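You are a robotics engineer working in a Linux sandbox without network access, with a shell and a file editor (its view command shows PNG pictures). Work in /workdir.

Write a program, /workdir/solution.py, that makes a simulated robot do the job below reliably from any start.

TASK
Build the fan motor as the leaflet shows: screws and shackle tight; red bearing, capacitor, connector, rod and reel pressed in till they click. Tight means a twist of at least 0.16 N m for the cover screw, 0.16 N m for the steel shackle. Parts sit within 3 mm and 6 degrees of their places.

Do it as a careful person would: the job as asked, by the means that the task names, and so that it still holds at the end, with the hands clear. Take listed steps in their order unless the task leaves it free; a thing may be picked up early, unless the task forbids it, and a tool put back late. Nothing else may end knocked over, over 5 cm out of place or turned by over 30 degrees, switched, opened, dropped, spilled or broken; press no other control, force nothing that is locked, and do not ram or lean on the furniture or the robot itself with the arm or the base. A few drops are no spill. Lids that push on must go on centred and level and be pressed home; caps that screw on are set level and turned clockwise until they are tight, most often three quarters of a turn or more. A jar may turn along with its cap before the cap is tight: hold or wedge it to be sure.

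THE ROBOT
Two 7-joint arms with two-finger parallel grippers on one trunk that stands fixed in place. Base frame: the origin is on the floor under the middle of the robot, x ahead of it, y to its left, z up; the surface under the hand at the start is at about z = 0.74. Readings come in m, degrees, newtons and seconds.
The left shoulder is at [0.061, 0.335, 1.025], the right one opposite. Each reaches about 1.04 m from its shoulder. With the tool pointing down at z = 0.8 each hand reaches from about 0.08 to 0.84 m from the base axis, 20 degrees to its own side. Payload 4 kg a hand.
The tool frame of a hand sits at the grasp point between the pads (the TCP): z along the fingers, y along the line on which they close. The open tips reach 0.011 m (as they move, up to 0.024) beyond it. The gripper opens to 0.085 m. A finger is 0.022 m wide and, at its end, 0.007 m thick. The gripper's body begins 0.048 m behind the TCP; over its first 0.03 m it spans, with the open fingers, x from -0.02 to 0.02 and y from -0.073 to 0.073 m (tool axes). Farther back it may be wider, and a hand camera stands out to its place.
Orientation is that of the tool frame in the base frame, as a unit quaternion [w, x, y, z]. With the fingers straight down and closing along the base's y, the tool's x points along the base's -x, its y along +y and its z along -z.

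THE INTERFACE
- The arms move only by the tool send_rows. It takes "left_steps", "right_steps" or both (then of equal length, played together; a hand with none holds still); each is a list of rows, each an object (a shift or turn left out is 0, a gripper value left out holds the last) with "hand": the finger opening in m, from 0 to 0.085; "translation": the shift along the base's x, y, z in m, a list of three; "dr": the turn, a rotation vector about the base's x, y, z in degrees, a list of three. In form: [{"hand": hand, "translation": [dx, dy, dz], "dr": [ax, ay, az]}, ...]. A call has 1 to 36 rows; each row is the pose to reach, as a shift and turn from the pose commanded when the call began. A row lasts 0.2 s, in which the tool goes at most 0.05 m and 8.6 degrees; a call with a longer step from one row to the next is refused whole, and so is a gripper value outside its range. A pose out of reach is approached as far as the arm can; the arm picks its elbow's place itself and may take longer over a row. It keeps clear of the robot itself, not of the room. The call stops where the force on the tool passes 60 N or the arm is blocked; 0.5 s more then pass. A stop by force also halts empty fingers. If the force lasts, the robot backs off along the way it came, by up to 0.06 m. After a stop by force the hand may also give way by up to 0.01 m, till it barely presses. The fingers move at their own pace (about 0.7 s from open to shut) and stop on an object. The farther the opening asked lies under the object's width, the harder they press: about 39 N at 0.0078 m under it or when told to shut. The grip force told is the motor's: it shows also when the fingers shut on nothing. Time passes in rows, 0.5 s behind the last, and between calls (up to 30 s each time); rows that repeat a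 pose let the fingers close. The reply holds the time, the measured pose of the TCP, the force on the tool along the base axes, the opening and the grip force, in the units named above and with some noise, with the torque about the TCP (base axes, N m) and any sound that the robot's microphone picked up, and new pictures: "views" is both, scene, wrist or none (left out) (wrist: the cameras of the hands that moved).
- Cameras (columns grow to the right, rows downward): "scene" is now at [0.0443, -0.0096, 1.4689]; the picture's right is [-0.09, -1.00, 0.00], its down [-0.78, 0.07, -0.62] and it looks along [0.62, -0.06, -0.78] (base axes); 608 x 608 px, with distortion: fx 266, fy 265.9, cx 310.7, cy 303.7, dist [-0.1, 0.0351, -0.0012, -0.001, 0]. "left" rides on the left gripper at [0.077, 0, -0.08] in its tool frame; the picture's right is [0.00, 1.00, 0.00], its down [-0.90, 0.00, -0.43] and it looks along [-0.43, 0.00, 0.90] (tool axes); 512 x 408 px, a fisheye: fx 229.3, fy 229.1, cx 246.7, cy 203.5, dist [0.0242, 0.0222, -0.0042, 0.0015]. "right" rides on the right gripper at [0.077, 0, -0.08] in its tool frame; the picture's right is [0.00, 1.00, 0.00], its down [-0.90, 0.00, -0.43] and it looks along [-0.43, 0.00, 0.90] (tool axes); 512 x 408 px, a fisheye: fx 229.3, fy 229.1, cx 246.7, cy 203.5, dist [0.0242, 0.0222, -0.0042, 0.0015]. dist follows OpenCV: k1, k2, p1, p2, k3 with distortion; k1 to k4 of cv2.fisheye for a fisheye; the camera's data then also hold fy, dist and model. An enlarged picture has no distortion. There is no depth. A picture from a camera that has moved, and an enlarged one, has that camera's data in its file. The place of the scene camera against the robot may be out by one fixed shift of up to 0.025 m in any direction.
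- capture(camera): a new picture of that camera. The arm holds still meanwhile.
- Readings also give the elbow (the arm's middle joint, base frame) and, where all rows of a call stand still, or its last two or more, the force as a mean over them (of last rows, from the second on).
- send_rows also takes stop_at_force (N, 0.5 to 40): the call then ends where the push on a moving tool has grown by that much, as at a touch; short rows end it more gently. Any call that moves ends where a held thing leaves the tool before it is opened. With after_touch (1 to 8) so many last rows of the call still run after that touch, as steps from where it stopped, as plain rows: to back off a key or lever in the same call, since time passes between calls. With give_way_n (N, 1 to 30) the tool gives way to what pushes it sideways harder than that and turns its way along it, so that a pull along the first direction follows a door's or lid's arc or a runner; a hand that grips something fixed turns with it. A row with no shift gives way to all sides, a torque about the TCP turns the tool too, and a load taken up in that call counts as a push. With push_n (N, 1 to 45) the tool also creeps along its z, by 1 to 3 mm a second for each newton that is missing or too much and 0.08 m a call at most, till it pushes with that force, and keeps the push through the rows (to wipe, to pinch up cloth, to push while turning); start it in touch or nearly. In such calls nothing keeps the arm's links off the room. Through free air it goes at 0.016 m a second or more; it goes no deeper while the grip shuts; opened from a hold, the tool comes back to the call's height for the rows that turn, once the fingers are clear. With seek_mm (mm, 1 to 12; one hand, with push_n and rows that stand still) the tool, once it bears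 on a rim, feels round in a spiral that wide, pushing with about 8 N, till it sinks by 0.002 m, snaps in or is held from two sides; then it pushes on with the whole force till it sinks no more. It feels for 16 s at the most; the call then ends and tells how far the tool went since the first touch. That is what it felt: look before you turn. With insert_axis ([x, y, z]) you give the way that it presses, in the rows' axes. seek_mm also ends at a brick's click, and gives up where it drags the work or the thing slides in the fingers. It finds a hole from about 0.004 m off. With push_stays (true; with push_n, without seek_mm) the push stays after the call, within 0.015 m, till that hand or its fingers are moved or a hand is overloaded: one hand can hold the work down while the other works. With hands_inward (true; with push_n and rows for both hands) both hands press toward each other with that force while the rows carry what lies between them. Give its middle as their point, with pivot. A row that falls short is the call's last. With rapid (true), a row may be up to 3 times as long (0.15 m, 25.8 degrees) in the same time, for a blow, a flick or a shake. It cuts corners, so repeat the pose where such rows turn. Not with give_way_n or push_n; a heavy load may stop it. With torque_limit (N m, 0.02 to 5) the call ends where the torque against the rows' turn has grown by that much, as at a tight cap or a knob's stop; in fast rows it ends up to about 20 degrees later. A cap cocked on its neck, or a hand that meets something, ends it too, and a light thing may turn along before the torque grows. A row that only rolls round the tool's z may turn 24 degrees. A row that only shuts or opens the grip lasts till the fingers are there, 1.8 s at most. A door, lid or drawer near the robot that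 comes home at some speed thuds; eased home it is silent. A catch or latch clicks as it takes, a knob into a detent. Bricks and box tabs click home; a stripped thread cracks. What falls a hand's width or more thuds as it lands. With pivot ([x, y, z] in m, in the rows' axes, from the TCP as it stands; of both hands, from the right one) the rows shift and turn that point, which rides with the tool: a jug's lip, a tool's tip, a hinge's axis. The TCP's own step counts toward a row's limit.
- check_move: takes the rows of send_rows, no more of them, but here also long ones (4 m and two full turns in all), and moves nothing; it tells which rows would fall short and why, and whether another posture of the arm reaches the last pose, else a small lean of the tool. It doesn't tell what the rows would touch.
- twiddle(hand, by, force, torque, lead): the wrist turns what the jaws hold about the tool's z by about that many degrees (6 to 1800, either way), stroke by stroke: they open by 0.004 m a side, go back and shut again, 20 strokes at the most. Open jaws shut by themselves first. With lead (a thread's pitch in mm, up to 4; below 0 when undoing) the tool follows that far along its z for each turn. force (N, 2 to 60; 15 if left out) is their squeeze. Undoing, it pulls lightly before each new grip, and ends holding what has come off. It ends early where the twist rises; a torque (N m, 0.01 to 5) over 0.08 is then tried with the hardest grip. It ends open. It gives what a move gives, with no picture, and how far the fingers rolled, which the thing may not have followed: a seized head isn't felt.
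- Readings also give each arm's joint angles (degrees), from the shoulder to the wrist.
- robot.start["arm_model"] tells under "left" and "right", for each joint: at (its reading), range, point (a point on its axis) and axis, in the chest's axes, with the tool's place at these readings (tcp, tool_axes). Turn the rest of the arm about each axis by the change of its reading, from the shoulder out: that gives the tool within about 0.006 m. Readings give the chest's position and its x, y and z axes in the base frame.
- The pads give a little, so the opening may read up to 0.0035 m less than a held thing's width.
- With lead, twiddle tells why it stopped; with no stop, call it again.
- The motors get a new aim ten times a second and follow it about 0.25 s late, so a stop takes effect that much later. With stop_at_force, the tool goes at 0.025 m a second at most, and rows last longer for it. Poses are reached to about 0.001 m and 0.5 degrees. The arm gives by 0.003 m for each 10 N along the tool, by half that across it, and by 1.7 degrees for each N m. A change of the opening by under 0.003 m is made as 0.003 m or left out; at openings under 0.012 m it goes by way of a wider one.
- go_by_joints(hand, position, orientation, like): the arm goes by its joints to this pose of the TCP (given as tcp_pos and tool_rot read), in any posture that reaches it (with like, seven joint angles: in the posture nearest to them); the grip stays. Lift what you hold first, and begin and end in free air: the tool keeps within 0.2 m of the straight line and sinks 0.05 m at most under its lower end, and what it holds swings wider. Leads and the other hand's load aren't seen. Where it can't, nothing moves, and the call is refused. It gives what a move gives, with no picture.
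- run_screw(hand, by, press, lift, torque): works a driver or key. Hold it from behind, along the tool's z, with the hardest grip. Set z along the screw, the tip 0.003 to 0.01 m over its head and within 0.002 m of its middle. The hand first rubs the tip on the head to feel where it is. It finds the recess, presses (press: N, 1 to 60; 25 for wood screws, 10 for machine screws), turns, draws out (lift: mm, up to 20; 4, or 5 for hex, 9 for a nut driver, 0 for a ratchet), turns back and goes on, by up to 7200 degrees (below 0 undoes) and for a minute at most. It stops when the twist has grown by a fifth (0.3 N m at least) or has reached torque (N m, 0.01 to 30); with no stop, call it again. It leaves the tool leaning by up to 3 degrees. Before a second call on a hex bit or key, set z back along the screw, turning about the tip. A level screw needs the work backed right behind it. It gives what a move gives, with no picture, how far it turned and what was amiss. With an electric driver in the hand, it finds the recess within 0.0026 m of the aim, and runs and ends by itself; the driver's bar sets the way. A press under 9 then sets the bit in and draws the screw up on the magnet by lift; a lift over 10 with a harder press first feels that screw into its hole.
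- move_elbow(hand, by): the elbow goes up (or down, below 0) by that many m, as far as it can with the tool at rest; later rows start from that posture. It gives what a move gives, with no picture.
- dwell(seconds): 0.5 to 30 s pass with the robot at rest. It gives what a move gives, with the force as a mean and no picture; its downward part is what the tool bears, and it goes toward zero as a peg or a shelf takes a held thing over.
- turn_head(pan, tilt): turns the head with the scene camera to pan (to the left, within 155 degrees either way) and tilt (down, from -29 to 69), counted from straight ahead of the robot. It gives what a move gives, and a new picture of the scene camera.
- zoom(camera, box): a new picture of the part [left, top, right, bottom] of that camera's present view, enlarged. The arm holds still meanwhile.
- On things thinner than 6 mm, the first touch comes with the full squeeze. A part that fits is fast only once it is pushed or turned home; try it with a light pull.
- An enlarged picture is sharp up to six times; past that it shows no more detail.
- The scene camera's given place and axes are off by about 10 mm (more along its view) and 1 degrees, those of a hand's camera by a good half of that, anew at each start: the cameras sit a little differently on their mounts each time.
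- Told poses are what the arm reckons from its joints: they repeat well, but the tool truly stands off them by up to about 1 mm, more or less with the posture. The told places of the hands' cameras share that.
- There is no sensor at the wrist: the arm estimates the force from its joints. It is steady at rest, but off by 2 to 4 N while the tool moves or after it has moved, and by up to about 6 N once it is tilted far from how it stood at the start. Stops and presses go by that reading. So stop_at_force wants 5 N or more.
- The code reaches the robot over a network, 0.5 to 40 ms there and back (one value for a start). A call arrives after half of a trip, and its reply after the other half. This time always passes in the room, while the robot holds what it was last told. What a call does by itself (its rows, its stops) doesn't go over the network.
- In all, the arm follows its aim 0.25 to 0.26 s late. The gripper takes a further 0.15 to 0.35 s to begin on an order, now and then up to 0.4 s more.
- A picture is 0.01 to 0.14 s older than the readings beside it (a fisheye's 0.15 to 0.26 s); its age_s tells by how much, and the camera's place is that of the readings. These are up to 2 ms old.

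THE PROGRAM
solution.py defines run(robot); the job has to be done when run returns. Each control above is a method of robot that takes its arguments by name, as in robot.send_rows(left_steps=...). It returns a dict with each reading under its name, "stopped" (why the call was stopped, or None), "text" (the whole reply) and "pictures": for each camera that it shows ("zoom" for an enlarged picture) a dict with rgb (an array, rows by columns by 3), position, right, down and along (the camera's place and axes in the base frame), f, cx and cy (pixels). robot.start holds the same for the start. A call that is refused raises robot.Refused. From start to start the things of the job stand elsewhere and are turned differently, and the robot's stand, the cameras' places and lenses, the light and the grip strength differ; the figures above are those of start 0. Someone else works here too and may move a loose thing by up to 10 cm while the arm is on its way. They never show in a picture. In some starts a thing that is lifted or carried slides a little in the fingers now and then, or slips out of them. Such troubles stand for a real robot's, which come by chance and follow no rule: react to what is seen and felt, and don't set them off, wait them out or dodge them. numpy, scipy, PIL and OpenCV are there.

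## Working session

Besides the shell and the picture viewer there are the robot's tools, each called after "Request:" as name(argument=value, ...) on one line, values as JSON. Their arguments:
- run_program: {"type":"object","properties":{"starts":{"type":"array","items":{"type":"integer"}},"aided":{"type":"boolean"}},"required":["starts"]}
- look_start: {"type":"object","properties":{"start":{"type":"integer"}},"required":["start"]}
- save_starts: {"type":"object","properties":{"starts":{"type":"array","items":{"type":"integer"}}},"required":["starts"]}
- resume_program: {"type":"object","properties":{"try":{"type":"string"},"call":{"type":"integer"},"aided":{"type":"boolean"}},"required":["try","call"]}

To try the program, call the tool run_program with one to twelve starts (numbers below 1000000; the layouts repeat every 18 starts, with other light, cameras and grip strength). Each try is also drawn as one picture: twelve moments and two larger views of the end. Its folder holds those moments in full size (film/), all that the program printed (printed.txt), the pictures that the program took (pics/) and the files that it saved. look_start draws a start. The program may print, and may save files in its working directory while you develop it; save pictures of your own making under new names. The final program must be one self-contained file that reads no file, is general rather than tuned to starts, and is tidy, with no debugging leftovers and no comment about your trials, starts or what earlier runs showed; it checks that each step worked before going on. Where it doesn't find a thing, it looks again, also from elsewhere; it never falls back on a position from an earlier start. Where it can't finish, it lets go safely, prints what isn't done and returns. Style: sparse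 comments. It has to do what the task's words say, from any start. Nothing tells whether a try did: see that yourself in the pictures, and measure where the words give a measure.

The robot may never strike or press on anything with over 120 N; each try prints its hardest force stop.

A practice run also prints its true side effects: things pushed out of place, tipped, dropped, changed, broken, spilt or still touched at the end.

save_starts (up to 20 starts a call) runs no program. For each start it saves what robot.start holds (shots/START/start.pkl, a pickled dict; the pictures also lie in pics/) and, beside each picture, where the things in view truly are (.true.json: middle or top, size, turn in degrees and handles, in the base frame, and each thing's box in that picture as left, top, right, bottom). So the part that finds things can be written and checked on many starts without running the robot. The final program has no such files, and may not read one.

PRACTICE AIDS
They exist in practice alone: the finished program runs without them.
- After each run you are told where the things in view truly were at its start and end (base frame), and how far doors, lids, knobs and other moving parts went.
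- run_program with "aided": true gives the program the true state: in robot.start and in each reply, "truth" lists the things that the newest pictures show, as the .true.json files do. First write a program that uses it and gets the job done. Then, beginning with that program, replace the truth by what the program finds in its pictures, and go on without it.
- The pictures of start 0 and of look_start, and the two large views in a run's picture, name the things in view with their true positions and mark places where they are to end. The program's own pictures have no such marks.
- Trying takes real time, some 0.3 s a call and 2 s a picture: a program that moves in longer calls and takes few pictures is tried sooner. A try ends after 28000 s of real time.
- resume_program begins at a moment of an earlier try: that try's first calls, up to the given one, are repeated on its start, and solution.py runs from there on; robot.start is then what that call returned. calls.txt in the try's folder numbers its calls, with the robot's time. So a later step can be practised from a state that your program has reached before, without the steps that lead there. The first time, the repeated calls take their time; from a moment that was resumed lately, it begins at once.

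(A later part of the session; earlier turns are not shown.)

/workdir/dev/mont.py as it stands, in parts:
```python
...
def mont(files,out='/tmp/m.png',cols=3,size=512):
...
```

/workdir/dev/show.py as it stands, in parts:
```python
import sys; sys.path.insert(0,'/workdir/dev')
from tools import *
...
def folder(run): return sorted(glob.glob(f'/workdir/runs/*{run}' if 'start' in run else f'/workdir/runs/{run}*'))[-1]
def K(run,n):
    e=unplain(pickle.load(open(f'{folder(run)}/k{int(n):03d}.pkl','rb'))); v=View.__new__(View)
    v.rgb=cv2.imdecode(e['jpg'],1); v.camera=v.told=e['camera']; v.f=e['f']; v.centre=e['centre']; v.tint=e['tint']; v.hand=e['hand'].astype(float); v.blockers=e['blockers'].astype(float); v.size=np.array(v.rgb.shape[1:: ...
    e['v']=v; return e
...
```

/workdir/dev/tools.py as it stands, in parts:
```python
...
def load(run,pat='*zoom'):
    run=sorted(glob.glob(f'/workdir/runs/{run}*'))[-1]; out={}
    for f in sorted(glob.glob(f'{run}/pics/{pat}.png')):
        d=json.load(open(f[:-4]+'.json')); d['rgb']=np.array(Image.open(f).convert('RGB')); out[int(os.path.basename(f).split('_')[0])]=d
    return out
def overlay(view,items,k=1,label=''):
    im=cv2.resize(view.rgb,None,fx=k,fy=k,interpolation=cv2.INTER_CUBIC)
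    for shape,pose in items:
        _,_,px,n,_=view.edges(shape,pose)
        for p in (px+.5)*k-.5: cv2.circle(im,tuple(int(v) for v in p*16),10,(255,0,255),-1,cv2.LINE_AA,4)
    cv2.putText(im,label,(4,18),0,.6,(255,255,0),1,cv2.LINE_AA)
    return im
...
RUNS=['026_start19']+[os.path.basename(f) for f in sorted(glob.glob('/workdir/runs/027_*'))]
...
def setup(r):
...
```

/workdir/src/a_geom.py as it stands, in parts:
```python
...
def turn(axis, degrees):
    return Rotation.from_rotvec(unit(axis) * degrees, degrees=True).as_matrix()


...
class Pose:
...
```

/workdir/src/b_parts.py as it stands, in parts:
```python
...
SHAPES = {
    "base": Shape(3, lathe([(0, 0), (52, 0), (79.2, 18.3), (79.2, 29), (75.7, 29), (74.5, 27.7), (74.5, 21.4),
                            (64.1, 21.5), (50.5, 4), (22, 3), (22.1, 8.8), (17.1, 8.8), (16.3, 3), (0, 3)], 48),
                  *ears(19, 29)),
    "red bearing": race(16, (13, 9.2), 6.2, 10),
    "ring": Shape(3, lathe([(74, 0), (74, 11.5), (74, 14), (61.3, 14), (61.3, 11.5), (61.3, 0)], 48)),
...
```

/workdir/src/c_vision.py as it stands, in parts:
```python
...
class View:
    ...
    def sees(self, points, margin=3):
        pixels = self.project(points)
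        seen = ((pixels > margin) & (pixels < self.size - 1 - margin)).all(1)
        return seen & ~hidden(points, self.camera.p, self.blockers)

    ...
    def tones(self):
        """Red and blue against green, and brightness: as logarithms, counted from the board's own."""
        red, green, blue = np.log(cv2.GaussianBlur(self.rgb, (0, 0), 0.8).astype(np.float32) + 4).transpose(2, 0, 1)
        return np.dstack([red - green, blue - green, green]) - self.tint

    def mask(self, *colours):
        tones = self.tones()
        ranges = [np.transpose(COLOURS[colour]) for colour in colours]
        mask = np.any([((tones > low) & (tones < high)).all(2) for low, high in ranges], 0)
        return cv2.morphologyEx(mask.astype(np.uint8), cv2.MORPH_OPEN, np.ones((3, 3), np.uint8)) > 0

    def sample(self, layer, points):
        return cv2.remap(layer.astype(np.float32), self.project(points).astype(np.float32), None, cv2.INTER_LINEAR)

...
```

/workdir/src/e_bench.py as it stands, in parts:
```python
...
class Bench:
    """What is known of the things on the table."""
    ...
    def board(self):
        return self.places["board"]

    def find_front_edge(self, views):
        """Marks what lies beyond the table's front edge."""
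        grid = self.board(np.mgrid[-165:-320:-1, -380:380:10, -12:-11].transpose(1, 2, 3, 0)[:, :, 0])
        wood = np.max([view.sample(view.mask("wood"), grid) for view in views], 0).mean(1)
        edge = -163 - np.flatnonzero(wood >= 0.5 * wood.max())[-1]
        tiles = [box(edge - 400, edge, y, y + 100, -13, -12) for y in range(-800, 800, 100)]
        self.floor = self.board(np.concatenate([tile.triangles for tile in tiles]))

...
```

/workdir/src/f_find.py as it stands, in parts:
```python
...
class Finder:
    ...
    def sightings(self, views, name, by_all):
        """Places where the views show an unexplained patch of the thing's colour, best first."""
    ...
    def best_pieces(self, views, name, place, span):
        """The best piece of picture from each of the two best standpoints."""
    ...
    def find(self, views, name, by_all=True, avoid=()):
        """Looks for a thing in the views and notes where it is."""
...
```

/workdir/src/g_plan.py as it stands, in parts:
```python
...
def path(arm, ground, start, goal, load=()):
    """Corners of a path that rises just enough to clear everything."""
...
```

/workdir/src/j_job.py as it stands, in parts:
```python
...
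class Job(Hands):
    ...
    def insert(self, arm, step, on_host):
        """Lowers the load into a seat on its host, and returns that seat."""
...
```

Request:
run_program(starts=[3,2,7,10], aided=true)

```text
start 3: the program ran to its end; ended at 1008 s after 742 calls; force stops 0; side effects: none; picture: runs/029_start3/film.png
truly, at the start (base frame, m): rotor ring middle [0.404, 0.21, 0.759], turned -90.0 degrees; copper stator middle [0.554, 0.09, 0.802], turned -90.0 degrees; brass spacer middle [0.414, -0.231, 0.756], turned -7.0 degrees; blue bearing middle [0.584, -0.09, 0.757], turned -90.0 degrees; top motor cover middle [0.522, -0.365, 0.769], turned -90.0 degrees; white bracket middle [0.384, 0.06, 0.763], turned -90.0 degrees; brown canopy middle [0.567, 0.315, 0.789], turned 169.0 degrees; red bearing middle [0.584, -0.025, 0.757], turned -90.0 degrees; yellow capacitor middle [0.487, -0.233, 0.76], turned 24.0 degrees; green connector middle [0.299, -0.178, 0.754], turned -180.0 degrees; short down rod middle [0.584, -0.215, 0.821], turned -90.0 degrees; steel shackle middle [0.394, -0.445, 0.777], turned -90.0 degrees; rubber reel middle [0.394, -0.39, 0.769], turned -90.0 degrees; cross screwdriver middle [0.337, -0.365, 0.767], turned -90.0 degrees; lower motor cover middle [0.427, -0.09, 0.766], turned -90.0 degrees; fan job board middle [0.469, -0.09, 0.754], turned -90.0 degrees
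truly, at the end (base frame, m): rotor ring middle [0.435, -0.091, 0.781], turned -105.0 degrees; copper stator middle [0.435, -0.09, 0.805], turned -91.0 degrees; brass spacer middle [0.435, -0.09, 0.796], turned 10.0 degrees; blue bearing middle [0.435, -0.09, 0.805], turned -88.0 degrees; top motor cover middle [0.427, -0.09, 0.798], turned -90.0 degrees; white bracket middle [0.384, 0.06, 0.763], turned -90.0 degrees; brown canopy middle [0.567, 0.315, 0.789], turned 169.0 degrees; red bearing middle [0.435, -0.091, 0.761], turned -88.0 degrees; yellow capacitor middle [0.487, -0.233, 0.76], turned -174.0 degrees; green connector middle [0.299, -0.178, 0.753], turned 180.0 degrees; short down rod middle [0.584, -0.215, 0.821], turned -90.0 degrees; steel shackle middle [0.394, -0.445, 0.777], turned -90.0 degrees; rubber reel middle [0.394, -0.39, 0.769], turned -90.0 degrees; cross screwdriver middle [0.337, -0.365, 0.767], turned -90.0 degrees
fitting the screw 2: the screw 2 is no longer where it was
tightening the screws: no grasp takes the driver to its place
tightening the screws: no grasp takes the driver to its place
tightening the screws: no grasp takes the driver to its place
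Giving up: tightening the screws did not succeed. Not fitted: bracket, connector, capacitor, rod, canopy, shackle, reel. Not tight: screw 1, screw 2, screw 3.

start 2: the program ran to its end; ended at 589 s after 413 calls; force stops 0; side effects: none; picture: runs/029_start2/film.png
truly, at the start (base frame, m): rotor ring middle [0.402, 0.412, 0.759], turned -92.0 degrees; copper stator middle [0.554, 0.24, 0.802], turned -90.0 degrees; brass spacer middle [0.581, 0.033, 0.756], turned 170.0 degrees; blue bearing middle [0.516, -0.062, 0.757], turned -59.0 degrees; top motor cover middle [0.522, -0.215, 0.769], turned -90.0 degrees; white bracket middle [0.384, 0.21, 0.763], turned -90.0 degrees; brown canopy middle [0.571, 0.406, 0.791], turned 26.0 degrees; red bearing middle [0.584, 0.125, 0.757], turned -90.0 degrees; cover screw middle [0.316, 0.048, 0.756], turned 126.0 degrees; cover screw middle [0.418, -0.174, 0.756], turned 77.0 degrees; cover screw middle [0.496, -0.323, 0.756], turned -144.0 degrees; yellow capacitor middle [0.659, -0.025, 0.753], turned 4.0 degrees; green connector middle [0.386, -0.092, 0.758], turned 78.0 degrees; short down rod middle [0.584, -0.065, 0.821], turned -90.0 degrees; steel shackle middle [0.394, -0.295, 0.777], turned -90.0 degrees; rubber reel middle [0.394, -0.24, 0.769], turned -90.0 degrees
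truly, at the end (base frame, m): rotor ring middle [0.432, 0.059, 0.781], turned -97.0 degrees; copper stator middle [0.433, 0.06, 0.805], turned -96.0 degrees; brass spacer middle [0.432, 0.059, 0.796], turned 167.0 degrees; blue bearing middle [0.432, 0.06, 0.805], turned -64.0 degrees; top motor cover middle [0.424, 0.061, 0.798], turned -95.0 degrees; white bracket middle [0.384, 0.21, 0.763], turned -90.0 degrees; brown canopy middle [0.571, 0.406, 0.791], turned 26.0 degrees; red bearing middle [0.433, 0.06, 0.761], turned -87.0 degrees; cover screw middle [0.316, 0.047, 0.755], turned 174.0 degrees; cover screw middle [0.418, -0.173, 0.755], turned 125.0 degrees; cover screw middle [0.348, 0.067, 0.786], turned -161.0 degrees; yellow capacitor middle [0.659, -0.025, 0.753], turned 4.0 degrees; green connector middle [0.386, -0.092, 0.758], turned 102.0 degrees; short down rod middle [0.584, -0.065, 0.821], turned -90.0 degrees; steel shackle middle [0.394, -0.295, 0.777], turned -90.0 degrees; rubber reel middle [0.394, -0.24, 0.769], turned -90.0 degrees
fitting the screw 1: the screw 1 does not sit in its place
fitting the screw 1: the screw 1 does not sit in its place
fitting the screw 1: the screw 1 does not sit in its place
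fitting the screw 1: the screw 1 does not sit in its place
fitting the screw 1: no grasp takes the screw 1 to its place
fitting the screw 1: no grasp takes the screw 1 to its place
fitting the screw 1: no grasp takes the screw 1 to its place
fitting the screw 1: no grasp takes the screw 1 to its place
fitting the screw 1: no grasp takes the screw 1 to its place
Giving up: fitting the screw 1 did not succeed. Not fitted: screw 1, screw 2, screw 3, bracket, connector, capacitor, rod, canopy, shackle, reel. Not tight: screw 1, screw 2, screw 3.

start 7: the program ran to its end; ended at 929 s after 716 calls; force stops 0; side effects: none; picture: runs/029_start7/film.png
truly, at the start (base frame, m): rotor ring middle [0.392, 0.387, 0.759], turned -5.0 degrees; copper stator middle [0.573, 0.193, 0.802], turned 167.0 degrees; brass spacer middle [0.422, -0.148, 0.756], turned -164.0 degrees; blue bearing middle [0.531, -0.133, 0.757], turned 17.0 degrees; top motor cover middle [0.522, -0.265, 0.769], turned -90.0 degrees; white bracket middle [0.384, 0.16, 0.763], turned -90.0 degrees; brown canopy middle [0.564, 0.335, 0.791], turned -90.0 degrees; red bearing middle [0.584, 0.075, 0.757], turned -90.0 degrees; cover screw middle [0.296, -0.36, 0.743], turned 157.0 degrees; cover screw middle [0.394, -0.2, 0.76], turned -90.0 degrees; cover screw middle [0.394, -0.235, 0.76], turned -90.0 degrees; yellow capacitor middle [0.38, -0.127, 0.76], turned 25.0 degrees; green connector middle [0.297, -0.08, 0.753], turned 163.0 degrees; short down rod middle [0.584, -0.115, 0.821], turned -90.0 degrees; steel shackle middle [0.394, -0.345, 0.777], turned -90.0 degrees; rubber reel middle [0.394, -0.29, 0.769], turned -90.0 degrees
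truly, at the end (base frame, m): rotor ring middle [0.434, 0.01, 0.781], turned -4.0 degrees; copper stator middle [0.434, 0.01, 0.805], turned 167.0 degrees; brass spacer middle [0.434, 0.01, 0.796], turned -166.0 degrees; blue bearing middle [0.434, 0.01, 0.805], turned 47.0 degrees; top motor cover middle [0.426, 0.01, 0.798], turned -90.0 degrees; white bracket middle [0.384, 0.16, 0.763], turned -90.0 degrees; brown canopy middle [0.564, 0.335, 0.791], turned -90.0 degrees; red bearing middle [0.434, 0.01, 0.761], turned -88.0 degrees; cover screw middle [0.296, -0.36, 0.743], turned 157.0 degrees; cover screw middle [0.349, 0.01, 0.786], turned -111.0 degrees; cover screw middle [0.477, 0.084, 0.786], turned -67.0 degrees; yellow capacitor middle [0.38, -0.127, 0.76], turned -175.0 degrees; green connector middle [0.297, -0.08, 0.753], turned 164.0 degrees; short down rod middle [0.584, -0.115, 0.821], turned -90.0 degrees; steel shackle middle [0.394, -0.345, 0.777], turned -90.0 degrees; rubber reel middle [0.457, -0.286, 0.769], turned -79.0 degrees
fitting the screw 3: the screw 3 is nowhere to be seen
fitting the screw 3: no grasp takes the screw 3 to its place
fitting the screw 3: no grasp takes the screw 3 to its place
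fitting the screw 3: no grasp takes the screw 3 to its place
fitting the screw 3: no grasp takes the screw 3 to its place
fitting the screw 3: no grasp takes the screw 3 to its place
fitting the screw 3: no grasp takes the screw 3 to its place
fitting the screw 3: no grasp takes the screw 3 to its place
fitting the screw 3: no grasp takes the screw 3 to its place
Giving up: fitting the screw 3 did not succeed. Not fitted: screw 3, bracket, connector, capacitor, rod, canopy, shackle, reel. Not tight: screw 1, screw 2, screw 3.

start 10: the program ran to its end; ended at 649 s after 458 calls; force stops 0; side effects: none; picture: runs/029_start10/film.png
truly, at the start (base frame, m): rotor ring middle [0.47, 0.417, 0.759], turned -179.0 degrees; copper stator middle [0.604, 0.24, 0.802], turned -90.0 degrees; brass spacer middle [0.634, 0.005, 0.756], turned -90.0 degrees; blue bearing middle [0.634, 0.083, 0.757], turned -27.0 degrees; top motor cover middle [0.572, -0.215, 0.769], turned -90.0 degrees; white bracket middle [0.477, 0.265, 0.762], turned -7.0 degrees; brown canopy middle [0.613, 0.429, 0.791], turned 178.0 degrees; red bearing middle [0.634, 0.142, 0.757], turned -44.0 degrees; cover screw middle [0.388, -0.064, 0.756], turned 127.0 degrees; cover screw middle [0.444, -0.15, 0.76], turned -90.0 degrees; cover screw middle [0.444, -0.185, 0.76], turned -90.0 degrees; yellow capacitor middle [0.552, -0.098, 0.76], turned 24.0 degrees; green connector middle [0.456, -0.072, 0.758], turned -38.0 degrees; short down rod middle [0.634, -0.065, 0.821], turned -90.0 degrees; steel shackle middle [0.444, -0.295, 0.777], turned -90.0 degrees; rubber reel middle [0.444, -0.24, 0.769], turned -90.0 degrees
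truly, at the end (base frame, m): rotor ring middle [0.484, 0.06, 0.781], turned 167.0 degrees; copper stator middle [0.485, 0.06, 0.805], turned -90.0 degrees; brass spacer middle [0.484, 0.06, 0.796], turned -45.0 degrees; blue bearing middle [0.484, 0.06, 0.805], turned -30.0 degrees; top motor cover middle [0.477, 0.061, 0.798], turned -90.0 degrees; white bracket middle [0.477, 0.265, 0.762], turned -7.0 degrees; brown canopy middle [0.613, 0.429, 0.791], turned 178.0 degrees; red bearing middle [0.484, 0.06, 0.761], turned -43.0 degrees; cover screw middle [0.52, -0.178, 0.755], turned -149.0 degrees; cover screw middle [0.396, 0.058, 0.787], turned -83.0 degrees; cover screw middle [0.527, 0.133, 0.786], turned -65.0 degrees; yellow capacitor middle [0.552, -0.098, 0.76], turned -175.0 degrees; green connector middle [0.456, -0.072, 0.758], turned -63.0 degrees; short down rod middle [0.634, -0.065, 0.821], turned -90.0 degrees; steel shackle middle [0.444, -0.295, 0.777], turned -90.0 degrees; rubber reel middle [0.444, -0.24, 0.769], turned -90.0 degrees
fitting the screw 3: the right arm stopped: stopped in row 2 (right hand): the arm was blocked (upper arm on something outside); the commanded pose is now the measured one
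fitting the screw 3: the screw 3 does not sit in its place
fitting the screw 3: the right arm stopped: stopped in row 9 (right hand): the arm was blocked (upper arm on something outside); the commanded pose is now the measured one
fitting the screw 3: the right arm stopped: stopped in row 10 (right hand): the arm was blocked (upper arm on something outside); the commanded pose is now the measured one
fitting the screw 3: the right arm stopped: stopped in row 10 (right hand): the arm was blocked (upper arm on something outside); the commanded pose is now the measured one
fitting the screw 3: the right arm stopped: stopped in row 10 (right hand): the arm was blocked (upper arm on something outside); the commanded pose is now the measured one
fitting the screw 3: the right arm stopped: stopped in row 10 (right hand): the arm was blocked (upper arm on something outside); the commanded pose is now the measured one
fitting the screw 3: the right arm stopped: stopped in row 10 (right hand): the arm was blocked; the commanded pose is now the measured one
Giving up: fitting the screw 3 did not succeed. Not fitted: screw 3, bracket, connector, capacitor, rod, canopy, shackle, reel. Not tight: screw 1, screw 2, screw 3.
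```

```bash
cd /workdir; grep -v "found\|calibrated" runs/029_start3/log.txt | cut -c1-170 | sed -n '1,175p'
```

```text
65s c31 k0 leaflet [239.3 -30.4 -12.7] 15.53 0.36
136s c78 k21 study red bearing True [584.1 -23.8 758.1] t0 err [0.1 1.2 1.1] T t0 y-90.0 z752
136s c80 k23 plan red bearing left True 32 [ 0.  0. -1.] [ 0.  0. -1.] [433.2 -90.2 757.2]
140s c82 k23   recheck red bearing 1.03 [-0.2 -0.8 -0. ]
153s c89 k24   grip red bearing 31.90 32 [584.  -24.5 780.5] [-0.  0. -1.] [583.9 -24.6 758.1] t0 err [-0.1  0.4  1.1] T t0 y-90.0 z752
153s c90 k24   held [ 0.1  0.2 22.3] [ 0.1  0.2 22.4] 0.15 1.68
156s c93 k25   motor [ 0.5  0.4 -1.2] -0.05 1.02
156s c94 k26   host base [-0.1  0.1  0. ] 0.21 0.22
156s c95 k27   gauge 0.46 [-0.1  0.1  0.9] [-0.1 -0.1 -0. ] 1.55 31.90
156s c95 k28   in hand [433.7 -90.8 784.6] t0 err [-0.3  0.2  0.6] T t0 y-87.0 z779
160s c97 k28   settled [-0.2 -0.1  7.9] [ 0.   0.2 -0.2] [433.4 -89.8 769. ] t0 err [-0.6  0.2 -0. ] T t0 y-87.0 z764
161s c98 k28   lowered 7 [-0.1 -0.3  1.4] 0.33 4.60 [0.  0.2 2.5]
174s c106 k28   on top [ 0.4 -0.5  1. ]
176s c107 k28     heard: snap
176s c107 k28   pressed [ 0.8 -0.6 -0.2] [-3.6  6.9 23.8] 1
178s c108 k28     off [-0.4  0.4 -7.3]
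180s c111 k28 verify red bearing [ 0.2 -0.2  0.4] 0.51 -1.04 0.18 1.62 [433.9 -90.  761.4] t1 err [-0.1  1.   0.4] T t0 y-88.0 z756
187s c117 k29 study ring True [403.8 210.4 760. ] t0 err [-0.2  0.4  1. ] T t0 y-90.0 z752
187s c119 k31 plan ring left True 12.70 [ 0.  0. -1.] [-0. -0. -1.] [433.6 -89.7 774. ]
191s c121 k31   recheck ring 0.82 [ 0.3  0.  -0. ]
201s c127 k32   grip ring 14.30 12.70 [421.8 145.3 781.1] [ 0.  0. -1.] [404.1 210.4 760. ] t0 err [0.1 0.4 1. ] T t0 y-90.0 z752
201s c128 k32   held [  0.3 -67.1  21.4] [  0.2 -67.6  22. ] 0.31 0.72
206s c131 k33   motor [ 1.  -0.1  0.3] -0.14 1.26
206s c132 k34   gauge 8.77 [-2.1 -0.6  9.4] [-1.6 -0.9  0. ] 0.67 14.70
206s c132 k35   in hand [364.6 -90.1 796.7] t2 err [-1.4  1.9 -1.3] T t5 y-104.0 z783
214s c136 k35   settled [0.3 0.6 9.8] [-0.2  0.2  0.1] [434.7 -89.4 790.9] t0 err [-1.3  1.6 -1.1] T t4 y-105.0 z779
216s c137 k35   lowered 7 [ 0.1  0.1 -0.6] -2 1.60 [-2.  -1.  -0.7]
219s c140 k35 verify ring [-0.6  0.3 -1.5] 0.32 359.68 0.60 0.78 [434.  -89.6 779.7] t0 err [-1.   1.4 -1.3] T t0 y-105.0 z774
225s c146 k36 study stator True [554.   90.2 802.4] t0 err [-0.   0.2  0.4] T t0 y-90.0 z754
225s c148 k38 plan stator left True 14.80 [-0.  0. -1.] [-0.  0. -1.] [434.6 -89.9 757.8]
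230s c151 k38   recheck stator 0.83 [-0.   0.4  0. ]
238s c156 k39   grip stator 14.70 14.80 [553.9  90.5 845.9] [-0.  0. -1.] [553.9  90.6 802.4] t0 err [-0.1  0.6  0.4] T t0 y-90.0 z754
238s c157 k39   held [ 0.2  0.1 64.7] [ 0.2  0.1 64.6] 0.10 0.76
242s c160 k40   motor [ 0.3  0.2 -0.2] 0.34 0.88
242s c161 k41   gauge 0.62 [ 0.4 -0.2  0.2] [-0.1  0.2  0. ] 0.54 14.70
242s c161 k42   in hand [388.1 -61.8 853.2] t0 err [0.1 0.2 0.2] T t0 y-92.0 z805
246s c163 k42   settled [-0.1 -0.2 18.8] [-0.1  0.3 -0. ] [434.6 -89.8 823.5] t0 err [-0.4  0.2  0.5] T t0 y-91.0 z776
247s c164 k42   lowered 7 [-0.6 -0.3 11.4] 11.50 13.00 [  0.5  -0.5 -10.1]
250s c165 k42   settled [-0.1  0.  11.6] [-0.  0. -0.] [434.8 -89.6 816.3] t0 err [-0.2  0.4  0.3] T t0 y-91.0 z768
251s c166 k42   lowered 7 [-0.   0.3  0.3] -2 1.60 [-0.1 -0.1 -6.2]
254s c169 k42 verify stator [ 0.  -0.1  0.3] 0.11 0.44 0.10 0.85 [435.  -89.7 805.1] t0 err [-0.   0.3  0.1] T t0 y-91.0 z757
264s c175 k43 study spacer True [ 413.2 -232.   757.1] t0 err [-0.8 -1.   1.1] T t0 y-7.0 z752
264s c177 k45 plan spacer right True 22.80 [ 0.  0. -1.] [-0.  0. -1.] [434.9 -89.6 792. ]
270s c180 k45   recheck spacer 1.06 [0.2 0.9 0. ]
282s c187 k46   grip spacer 22.90 22.80 [ 413.3 -231.1  779.5] [ 0.  0. -1.] [ 413.4 -231.1  757.1] t0 err [-0.6 -0.1  1.1] T t0 y-7.0 z752
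282s c188 k46   held [-0.7  0.2 22.4] [ 0.2  0.2 21.2] 1.45 1.32
286s c191 k47   motor [-0.9 -1.2  0.7] 0.39 0.83
286s c192 k48   host stator [-0.   0.4  0. ] 150.80 0.35
286s c193 k49   gauge 0.39 [ 0.  -0.4 -0.1] [ 0.3  1.4 -0.1] 0.88 22.90
286s c193 k50   in hand [435.  -88.8 874.1] t2 err [-1.  -0.8  1.1] T t2 y10.0 z868
289s c195 k50   settled [ 0.1  0.3 63.1] [-0.   0.1  0. ] [434.  -90.1 859.9] t0 err [-1.  -0.1  0.9] T t0 y10.0 z855
293s c196 k50   lowered 7 [-0.1 -0.2  0. ] -2 1.60 [ 0.  -0.5  1.1]
296s c199 k50 verify spacer [0.4 0.2 0.1] 0.74 -0.40 0.17 0.93 [434.4 -90.2 796.8] t1 err [-0.6 -0.2  0.8] T t0 y10.0 z792
301s c205 k51 study blue bearing True [582.5 -89.7 758.7] t0 err [-1.5  0.3  1.7] T t0 y-90.0 z752
301s c207 k53 plan blue bearing right True 35 [ 0.  0. -1.] [-0. -0. -1.] [434.  -90.4 800.8]
305s c209 k53   recheck blue bearing 1.04 [ 0.6 -0.4  0. ]
318s c216 k54   grip blue bearing 34.80 35 [583.3 -90.2 780. ] [-0.  0. -1.] [583.1 -90.1 758.7] t0 err [-0.9 -0.1  0.7] T t0 y-90.0 z752
318s c217 k54   held [-0.2 -0.1 21.3] [ 0.2 -0.1 20.8] 0.42 1.76
322s c220 k55   motor [ 0.2 -0.6  0. ] -0.15 0.88
322s c221 k56   host stator [-0.2  0.5  0. ] 150.65 0.11
322s c222 k57   gauge 0.27 [-0.1  0.2 -0. ] [-0.   0.2 -0.1] 1.43 34.80
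322s c222 k58   in hand [434.2 -90.7 877.3] t0 err [-0.8  0.3  1.3] T t1 y-87.0 z870
330s c226 k58   settled [-0.6  0.6 54.8] [0.4 0.  0.2] [433.3 -89.8 861.1] t0 err [-0.7 -0.8  1.1] T t1 y-87.0 z854
333s c227 k58   lowered 7 [-0.   0.3 -0. ] -2 1.60 [ 0.1 -1.   3.1]
336s c230 k58 verify blue bearing [-0.1  0.7  0.4] 0.09 0.28 0.30 1.35 [433.9 -89.8 806.7] t0 err [-1.1 -0.8  1.7] T t0 y-87.0 z800
342s c236 k59 study cover True [ 521.3 -364.9  770.8] t0 err [-0.7  0.1  1.8] T t0 y-90.0 z752
342s c238 k61 plan cover right True 48.20 [ 0. -0. -1.] [-0.  0. -1.] [434.2 -91.5 781.9]
346s c240 k61   recheck cover 0.97 [-0.1 -0.3 -0. ]
354s c245 k62   grip cover 46.40 48.20 [ 528.3 -365.   800.6] [ 0. -0. -1.] [ 531.9 -371.3  770.8] t0 err [10.9 -6.3  1.8] T t0 y-90.0 z752
354s c246 k62   held [-0.7 -0.3 32.1] [-0.7 -0.3 32. ] 0.21 0.92
359s c249 k63   motor [-0.2  1.1  0.3] 0.04 0.71
359s c250 k64   gauge 0.44 [ 0.3  0.3 -0. ] [-0.1 -0.1 -0. ] 0.74 46.40
359s c250 k65   in hand [ 363.9 -117.6  888.3] t0 err [ 9.9 -6.6  1.3] T t0 y-89.0 z869
365s c252 k65   settled [ 0.2  0.1 13.1] [ 0.  -0.1  0.2] [437.9 -96.3 812.9] t0 err [ 9.9 -6.3  1.9] T t0 y-89.0 z793
366s c253 k65   lowered 7 [-0.1 -0.1  3.8] 4 5.50 [ 0.3  0.4 -1.7]
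368s c254 k65   settled [-0.2 -0.2  3.9] [ 0.  -0.1 -0.1] [437.5 -96.7 803.7] t0 err [10.5 -6.7  1.7] T t0 y-90.0 z784
369s c255 k65   lowered 7 [0.2 0.2 0.3] -2 1.60 [ 0.2 -0.7  3.2]
372s c258 k65 verify cover [-0.1 -0.1  0.5] 0.08 -0.15 0.19 0.95 [437.6 -96.7 800.2] t0 err [10.6 -6.7  2.2] T t0 y-90.0 z781
378s c264 k66 study screw 1 True [ 393.2 -299.6  761.2] t0 err [-0.8  0.4  1.2] T t0 y-90.0 z752
378s c266 k68 plan screw 1 right True 9 [-0.1 -0.  -1. ] [-0.  -0.1 -1. ] [475.6 -16.3 779.2]
387s c269 k68   recheck screw 1 0.58 [ 0.1 -0.7  0. ]
399s c276 k69   grip screw 1 8.80 9 [ 395.2 -299.7  787.9] [-0.1 -0.  -1. ] [ 393.3 -300.3  761.2] t0 err [-0.7 -0.3  1.2] T t1 y-90.0 z752
399s c277 k69   held [ 0.   0.1 24.9] [ 0.   0.1 24.8] 1.01 0.40
404s c280 k70   motor [ 1.  -0.4 -0.3] -0.38 0.24
404s c281 k71   host cover [-0.9 -0.   0. ] 120.31 0.12
404s c282 k72   gauge 0.38 [ 0.2 -0.3  0.1] [-0.4 -0.1  0. ] 0.47 8.80
404s c282 k73   in hand [475.5 -15.9 818.5] t1 err [-0.5  0.1  1.5] T t1 y-41.0 z809
408s c284 k73   settled [-0.2 -0.1  9.9] [-0.1 -0.1 -0.1] [476.  -17.1 796.8] t0 err [-1.  -0.1  0.8] T t1 y-42.0 z788
409s c285 k73   lowered 7 [-0.2 -0.1  2.5] 2.73 4.33 [ 1.7 -0.6  0.9]
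411s c288 k73 verify screw 1 [-0.1  0.3  0. ] 1.96 -1.85 0.20 0.55 [476.1 -16.7 787. ] t2 err [-0.9  0.3  1. ] T t0 y-41.0 z778
418s c294 k74 study screw 2 True [ 613.4 -129.7  756.9] t80 err [-0.6  0.3  1.9] T t78 y41.0 z748
418s c296 k76 plan screw 2 right False 9 [ 0. -0. -1.] [-0.  0. -1.] [ 474.6 -316.6  755.5]
424s c298 k76   recheck screw 2 0.53 [ 0.4 -0.6 -0. ]
436s c305 k77   grip screw 2 8.80 9 [ 614.7 -135.1  779.6] [-0. -0. -1.] [ 614.  -130.2  756.9] t80 err [-1.  -0.2  0.9] T t80 y50.0 z750
436s c306 k77   held [ 2.8 -0.1 22.3] [ 2.8 -0.2 22.2] 79.26 0.36
443s c309 k78   gauge 0.68 [ 0.1  0.7 -0.3] [-0.1  2.2  0.4] 0.41 8.80
443s c309 k79   in hand [ 467.3 -312.8  782.4] t82 err [-0.7  0.2  1.4] T t80 y-72.0 z775
446s c312 k79   put [ 0.3  0.5 -0.3]
454s c320 k79 study screw 2 True [ 467.9 -313.5  756.9] t80 err [-1.1 -0.5  1.9] T t78 y-80.0 z748
459s c323 k81     check left left hand would fall short: row 10, 11, 12 (row 10: the arm would meet the robot's body; short by 0.01 m and 53.0 degrees; another posture of
459s c325 k81     check left left hand would fall short: row 10, 11, 12 (row 10: the arm would meet the robot's body; short by 0.013 m and 71.0 degrees; another posture o
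459s c327 k81     check left left hand would fall short: row 9, 10, 11, 12 (row 9: the arm would meet the robot's body; short by 0.008 m and 42.0 degrees; another posture
459s c329 k81 plan screw 2 left True 9 [ 0.7 -0.4 -0.6] [ 0.4  0.2 -0.9] [349.1 -91.3 778.9]
466s c331 k81   recheck screw 2 0.55 [ 0.3  1.7 -0. ]
472s c335 k82   touch -1.74 0.26 [-1.9  2.2  1.7]
473s c337 k82   recheck screw 2 0.01 [ 3.6  3.6 -0. ]
473s c337 k83 TROUBLE fitting the screw 2 the screw 2 is no longer where it was
486s c344 k83 study screw 2 False [ 468.1 -311.8  756.9] t80 err [-0.9  1.2  1.9] T t78 y-80.0 z748
497s c354 k87 study screw 2 True [ 433.5 -376.9  756.9] t80 err [-0.5  0.1  1.9] T t78 y107.0 z748
497s c356 k89 plan screw 2 right False 9 [-0.  0. -1.] [-0.  0. -1.] [ 473.6 -316.6  755.5]
504s c359 k89   recheck screw 2 0.53 [-0.2  0.5 -0. ]
516s c366 k90   grip screw 2 8.80 9 [ 432.1 -376.3  779.7] [-0.  0. -1.] [ 433.2 -376.6  756.9] t80 err [-0.8  0.4  1.9] T t78 y108.0 z748
516s c367 k90   held [-0.3  0.5 22.5] [-0.3  0.5 22.4] 78.66 0.51
519s c370 k91   gauge 0.40 [ 0.4 -0.2  0.1] [-0.   0.3  0.3] 0.44 8.80
519s c370 k92   in hand [ 466.4 -312.2  782.3] t80 err [-0.6 -0.2  1.3] T t79 y89.0 z774
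522s c373 k92   put [0.4 0.5 0. ]
530s c381 k92 study screw 2 True [ 466.8 -312.5  756.9] t80 err [-1.2 -0.5  1.9] T t78 y98.0 z748
536s c384 k94     check left left hand would fall short: row 10, 11, 12 (row 10: the arm would meet the robot's body; short by 0.01 m and 54.0 degrees; another posture of
536s c386 k94     check left left hand would fall short: row 9, 10, 11 (row 9: the arm would meet the robot's body; short by 0.019 m and 73.0 degrees; another posture of 
536s c388 k94     check left left hand would fall short: row 9, 10, 11, 12 (row 9: the arm would meet the robot's body; short by 0.008 m and 40.0 degrees; another posture
536s c389 k94     check left left hand would fall short: row 5, 6 (row 5: joint 7 at its end (1 is at the shoulder); short by 0.01 m and 20.0 degrees; another posture of 
536s c391 k94 plan screw 2 left True 9 [ 0.7 -0.4 -0.6] [ 0.4  0.2 -0.9] [349.1 -91.3 778.9]
542s c393 k94   recheck screw 2 0.54 [ 0.3  1.4 -0. ]
553s c399 k95   touch -1.84 0.25 [-1.   2.1  2.5]
554s c401 k95   recheck screw 2 0.54 [ 0.7 -0.3 -0. ]
560s c404 k96   grip screw 2 8.80 9 [ 450.4 -301.9  774.8] [ 0.7 -0.4 -0.6] [ 467.6 -311.7  755.1] t80 err [-0.4  0.3 -0.9] T t78 y98.0 z749
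560s c405 k96   held [-5.6 -0.  25.8] [-5.5 -0.  25.7] 79.45 0.41
566s c408 k97   motor [ 0.5  1.3 -0.8] 0.09 0.58
566s c409 k98   host cover [0.5 0.  0. ] 120.40 0.27
566s c410 k99   gauge 0.80 [0.7 0.5 0. ] [-0.6 -2.7  0.3] 0.54 8.80
566s c410 k100   in hand [348.9 -90.4 819. ] t3 err [-0.1  0.6 -0. ] T t2 y15.0 z810
574s c414 k100   settled [-0.3 -0.  10. ] [ 0.  -0.1 -0.2] [349.9 -90.2 796.2] t0 err [-0.1  0.8  0.2] T t1 y15.0 z788
576s c415 k100   lowered 7 [ 0.1 -0.2  2.3] 1.96 3.56 [-1.8  0.  -0.8]
578s c418 k100 verify screw 2 [-0.8 -0.2  0. ] 1.68 2.14 0.29 0.56 [349.4 -90.2 786.2] t2 err [-0.6  0.8  0.2] T t0 y16.0 z778
591s c425 k101 study screw 3 True [ 518.1 -490.9  744.9] t80 err [-0.9  0.1  1.9] T t78 y-170.0 z736
591s c427 k103 plan screw 3 right False 9 [-0. -0. -1.] [ 0. -0. -1.] [449.9 145.3 755.5]
597s c429 k103   recheck screw 3 0.49 [ 0.3 -0.  -0. ]
608s c435 k104   touch -2.17 0.26 [-0.6  0.5  5.7]
609s c437 k104   recheck screw 3 0.51 [-1.  -0.9 -0. ]
617s c441 k105   grip screw 3 8.80 9 [ 511.8 -503.8  764.3] [-0. -0. -1.] [ 517.7 -492.   742.7] t80 err [-1.3 -2.  -1.3] T t78 y-174.0 z737
617s c442 k105   held [11.2 -0.1 21.2] [11.1 -0.1 21.2] 79.25 0.31
624s c445 k106   gauge 3.12 [-5.7  0.3  3.9] [ -0.5 -15.2   1. ] 0.35 8.80
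624s c445 k107   in hand [457.4 134.  777.6] t65 err [ 3.4 -5.  -8.4] T t70 y-107.0 z777
628s c448 k107   put [-0.   1.1 -1.6]
643s c456 k107 study screw 3 True [452.  142.6 757. ] t80 err [0.  0.6 2. ] T t78 y-106.0 z748
648s c459 k109 plan screw 3 right True 9 [-0.5  0.7 -0.6] [-0.2  0.4 -0.9] [ 478.2 -162.8  778.1]
656s c462 k109   recheck screw 3 0.56 [-0.3 -1.1  0. ]
663s c466 k110   touch -1.48 0.46 [ 2.3 -2.6  3.7]
664s c468 k110   recheck screw 3 0.51 [-0.4 -0.2 -0. ]
672s c472 k111   grip screw 3 8.80 9 [462.2 127.1 775.1] [-0.5  0.7 -0.6] [451.4 141.3 755.5] t80 err [-0.6 -0.7 -0.5] T t78 y-106.0 z748
672s c473 k111   held [-6.2 -0.8 24.4] [-6.2 -0.8 24.3] 79.31 0.34
680s c477 k112   motor [-1.5 -0.   0.4] -0.42 0.46
680s c478 k113   host cover [-0.6  0.1  0. ] 119.98 0.25
680s c479 k114   gauge 1.14 [-1.1  0.5 -0.2] [ 1.  -0.4 -0.4] 0.34 8.80
680s c479 k115   in hand [ 477.8 -162.3  818.7] t1 err [-0.2  0.7  0.7] T t2 y105.0 z810
689s c483 k115   settled [-0.   0.  10.3] [ 0.  -0.2  0.1] [ 475.6 -163.   796.8] t0 err [-0.4  1.   0.8] T t1 y105.0 z788
690s c484 k115   lowered 7 [ 0.2 -0.2  3.2] 1.55 3.15 [ 3.1 -0.4  2.2]
691s c485 k115   lowered 11 [ 0.3 -0.2  3.1] 1.55 3.15 [ 2.5 -0.7  5.5]
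694s c488 k115 verify screw 3 [-0.  -1.1  0. ] 2.48 -0.72 0.39 0.59 [ 475.5 -164.1  786.6] t2 err [-1.5  0.9  0.6] T t0 y121.0 z778
986s c725 k228 study driver True [ 337.  -364.1  765.4] t87 err [-0.   0.9 -1.6] T t0 y-90.0 z752
986s c725 k230 TROUBLE tightening the screws no grasp takes the driver to its place
994s c732 k230 study driver True [ 336.8 -364.2  765.2] t86 err [-0.2  0.8 -1.8] T t0 y-90.0 z752
994s c732 k232 TROUBLE tightening the screws no grasp takes the driver to its place
1001s c739 k232 study driver True [ 336.5 -363.7  765.4] t87 err [-0.5  1.3 -1.6] T t0 y-90.0 z752
1001s c739 k234 TROUBLE tightening the screws no grasp takes the driver to its place
```

```bash
cd /workdir; grep "found driver\|study driver" runs/029_start*/log.txt | cut -c1-150; cat >> dev/show.py <<'E'
def bench_of(e):
    B=Bench(e['places']['board']); B.places.update(e['places']); B.floor=e.get('floor',B.floor); return B
def tags(run,a=1,b=999):
    return [(n,pickle.load(open(f,'rb'))['tag']) for n in range(a,b+1) for f in glob.glob(f'{folder(run)}/k{n:03d}.pkl')]
E
cat > /tmp/d1.py <<'E'
import sys; sys.path.insert(0,'/workdir/dev')
from show import *
run='029_start3'
E=[K(run,n) for n in range(1,21)]; V=[e['v'] for e in E]
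B=bench_of(K(run,21)); B.find_front_edge(V); F=Finder(B)
print(F.sightings(V,'driver',True)[:6])
c=np.array([337,-365,767.]); P=F.best_pieces(V,'driver',c,30)
print(F.find(V,'driver'))
ims=[]
for p in P: ims+=[p.rgb,(p.mask('black')[...,None]*np.ones(3)*255).astype(np.uint8),((p.votes[...,None]+1)*127*np.ones(3)).astype(np.uint8)]
for n in (229,230): e=K(run,n); ims.append(overlay(e['v'],[(SHAPES[m],q) for m,q in e['items']]))
mont(ims,cols=4,size=380)
E
OMP_NUM_THREADS=1 python3 /tmp/d1.py
```

```text
runs/029_start10/log.txt:95s c73 k21 found driver 0.40 [772.8  21.  829.6] t91
runs/029_start2/log.txt:96s c74 k21 found driver 0.39 [ 507.3 -588.8  751.9] t87
runs/029_start3/log.txt:96s c72 k21 found driver 0.36 none
runs/029_start3/log.txt:728s c530 k136 found driver 0.40 [ 536.  -739.8  753.4] t87 err [ 199.  -374.8  -13.6] T t0 y-90.0 z752
runs/029_start3/log.txt:808s c604 k172 found driver 0.38 [ 433.3 -736.6  802.6] t53 err [  96.3 -371.6   35.6] T t0 y-90.0 z752
runs/029_start3/log.txt:872s c646 k192 found driver 0.39 [ 543.  -738.2  753.4] t87 err [ 206.  -373.2  -13.6] T t0 y-90.0 z752
runs/029_start3/log.txt:952s c720 k228 found driver 0.37 [ 335.9 -363.4  765.4] t87 err [-1.1  1.6 -1.6] T t0 y-90.0 z752
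runs/029_start3/log.txt:986s c725 k228 study driver True [ 337.  -364.1  765.4] t87 err [-0.   0.9 -1.6] T t0 y-90.0 z752
runs/029_start3/log.txt:994s c732 k230 study driver True [ 336.8 -364.2  765.2] t86 err [-0.2  0.8 -1.8] T t0 y-90.0 z752
runs/029_start3/log.txt:1001s c739 k232 study driver True [ 336.5 -363.7  765.4] t87 err [-0.5  1.3 -1.6] T t0 y-90.0 z752
runs/029_start7/log.txt:96s c73 k21 found driver 0.39 [ 520.6 -636.9  753.5] t87
runs/029_start7/log.txt:537s c416 k122 found driver 0.38 [ 727.5 -628.   776.6] t70
runs/029_start7/log.txt:605s c463 k144 found driver 0.39 [ 531.2 -636.5  753.4] t87
runs/029_start7/log.txt:688s c542 k182 found driver 0.37 [ 340.1 -262.9  765.5] t87
runs/029_start7/log.txt:751s c585 k202 found driver 0.47 [ 337.4 -264.   765.5] t87
runs/029_start7/log.txt:829s c659 k238 found driver 0.43 [ 336.8 -263.9  765.5] t87
[array([ 390.22, -392.13,  770.19]), array([ 335.58, -323.33,  770.19]), array([ 339.22, -301.05,  770.19]), array([534.72,  72.85, 770.19]), array([532.78, 133.02, 770.19]), array([574.8 ,  48.66, 770.19])]
0.36
```

View /tmp/m.png

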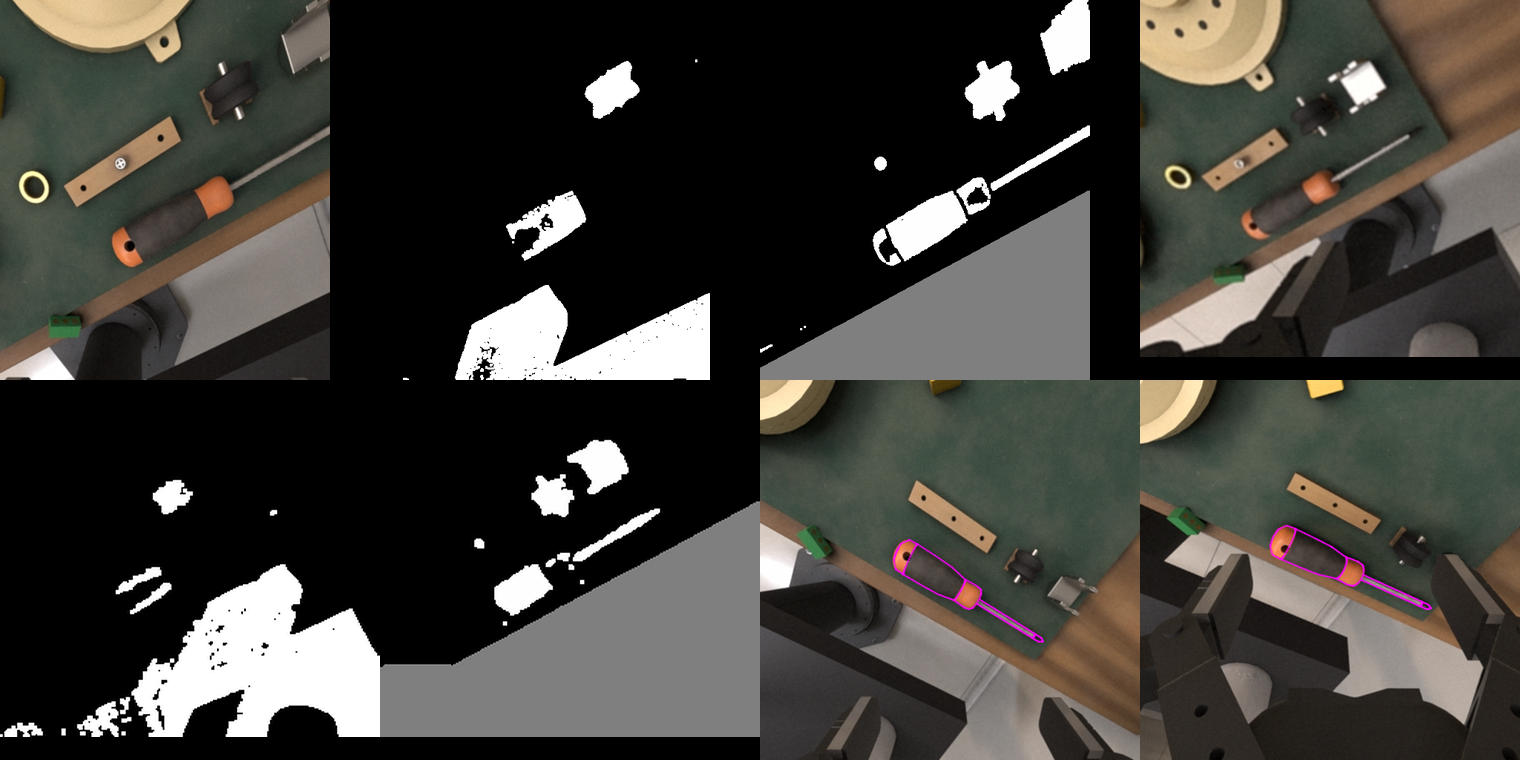

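```bash
cd /workdir; cat > /tmp/d2.py <<'E'
import sys; sys.path.insert(0,'/workdir/dev')
from show import *
def probe(r,B,V):
    q=Pose(B.board((-132,-275-102,15)),B.board.R@turn(X,-90)); out=[]
    for v in V:
        P=q([(0,0,z) for z in (108,112,116,135,150,165,175,197,199)])+Z*np.array([12,12,12,14,15,15,15,12,11])[:,None]
        if v.sees(P).all():
            t=v.sample(v.tones(),P[None])[0]; out.append(np.r_[np.median(t[:3],0),np.median(t[3:7],0),np.median(t[7:],0)])
    if out: print(r,len(out),np.min(out,0),np.max(out,0))
for run in ('029_start3','029_start2','029_start7','029_start10'):
    V=[K(run,n)['v'] for n in range(1,21)]; probe(run,bench_of(K(run,21)),V)
for r in RUNS:
    K_,T,B,wide,tiles=setup(r); probe(r,B,wide+tiles)
E
OMP_NUM_THREADS=1 python3 /tmp/d2.py
```

```text
029_start3 5 [-0.15 -0.25  0.36 -0.23 -0.11 -0.18 -0.18 -0.39 -0.38] [ 0.67 -0.09  4.16  0.23  0.11  3.44  0.77 -0.11  3.62]
029_start2 7 [ 0.04 -0.3  -0.16  0.08 -0.1  -0.23  0.55 -0.57 -0.86] [ 0.69 -0.02  4.03  0.24  0.1   4.    1.05 -0.12  4.61]
029_start7 6 [ 0.43 -0.44  0.28 -0.07 -0.04 -0.3  -0.3  -0.28  0.06] [ 0.67 -0.16  4.47  0.23  0.11  3.95  0.67 -0.1   4.02]
029_start10 6 [-0.16 -0.27  0.2   0.14 -0.13 -0.25 -0.26 -0.46 -0.35] [ 0.67 -0.01  4.2   0.24  0.11  4.38  0.86 -0.1   4.4 ]
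026_start19 3 [ 0.62 -0.31  0.5   0.23  0.07 -0.15  0.64 -0.22  0.49] [ 0.71 -0.15  0.74  0.25  0.11  0.1   0.66 -0.18  0.77]
027_start20 3 [ 0.56 -0.3   0.47  0.23  0.08 -0.18  0.6  -0.36  0.52] [ 0.68 -0.12  0.74  0.24  0.1   0.12  0.7  -0.17  0.67]
027_start22 3 [ 0.64 -0.32  0.34  0.22  0.07 -0.3   0.62 -0.21  0.6 ] [ 0.73 -0.19  0.65  0.25  0.1   0.05  0.66 -0.17  0.65]
027_start23 3 [ 0.6  -0.3   0.42  0.22  0.07 -0.21  0.65 -0.23  0.35] [ 0.71 -0.15  0.68  0.24  0.1   0.05  0.67 -0.17  0.7 ]
027_start24 3 [ 0.62 -0.34  0.3   0.22  0.06 -0.39  0.64 -0.28  0.34] [ 0.71 -0.18  0.61  0.24  0.11  0.03  0.68 -0.18  0.51]
027_start25 3 [ 0.61 -0.31  0.43  0.22  0.09 -0.23  0.59 -0.24  0.57] [ 0.7  -0.17  0.62  0.23  0.1   0.01  0.64 -0.18  0.8 ]
027_start26 3 [ 0.59 -0.32  0.27  0.22  0.08 -0.37  0.55 -0.19  0.35] [ 0.68 -0.15  0.42  0.23  0.11 -0.18  0.57 -0.14  0.61]
027_start27 3 [ 0.58 -0.32  0.43  0.23  0.08 -0.22  0.6  -0.35  0.53] [ 0.72 -0.09  0.8   0.24  0.11  0.15  0.72 -0.16  0.74]
027_start29 3 [ 0.63 -0.32  0.41  0.23  0.08 -0.26  0.6  -0.28  0.58] [ 0.73 -0.15  0.61  0.24  0.1  -0.02  0.68 -0.16  0.65]
027_start30 3 [ 0.6  -0.3   0.4   0.22  0.08 -0.25  0.58 -0.21  0.63] [ 0.69 -0.15  0.69  0.24  0.11  0.07  0.63 -0.15  0.72]
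027_start31 3 [ 0.61 -0.32  0.42  0.22  0.07 -0.22  0.58 -0.24  0.6 ] [ 0.7  -0.19  0.68  0.25  0.1   0.05  0.63 -0.17  0.67]
027_start32 3 [ 0.62 -0.32  0.44  0.22  0.08 -0.22  0.64 -0.27  0.39] [ 0.7  -0.18  0.56  0.24  0.1  -0.08  0.66 -0.15  0.63]
027_start35 3 [ 0.64 -0.32  0.3   0.23  0.07 -0.32  0.62 -0.26 -0.31] [ 0.72 -0.16  0.52  0.24  0.12 -0.1   0.87 -0.17  0.61]
```

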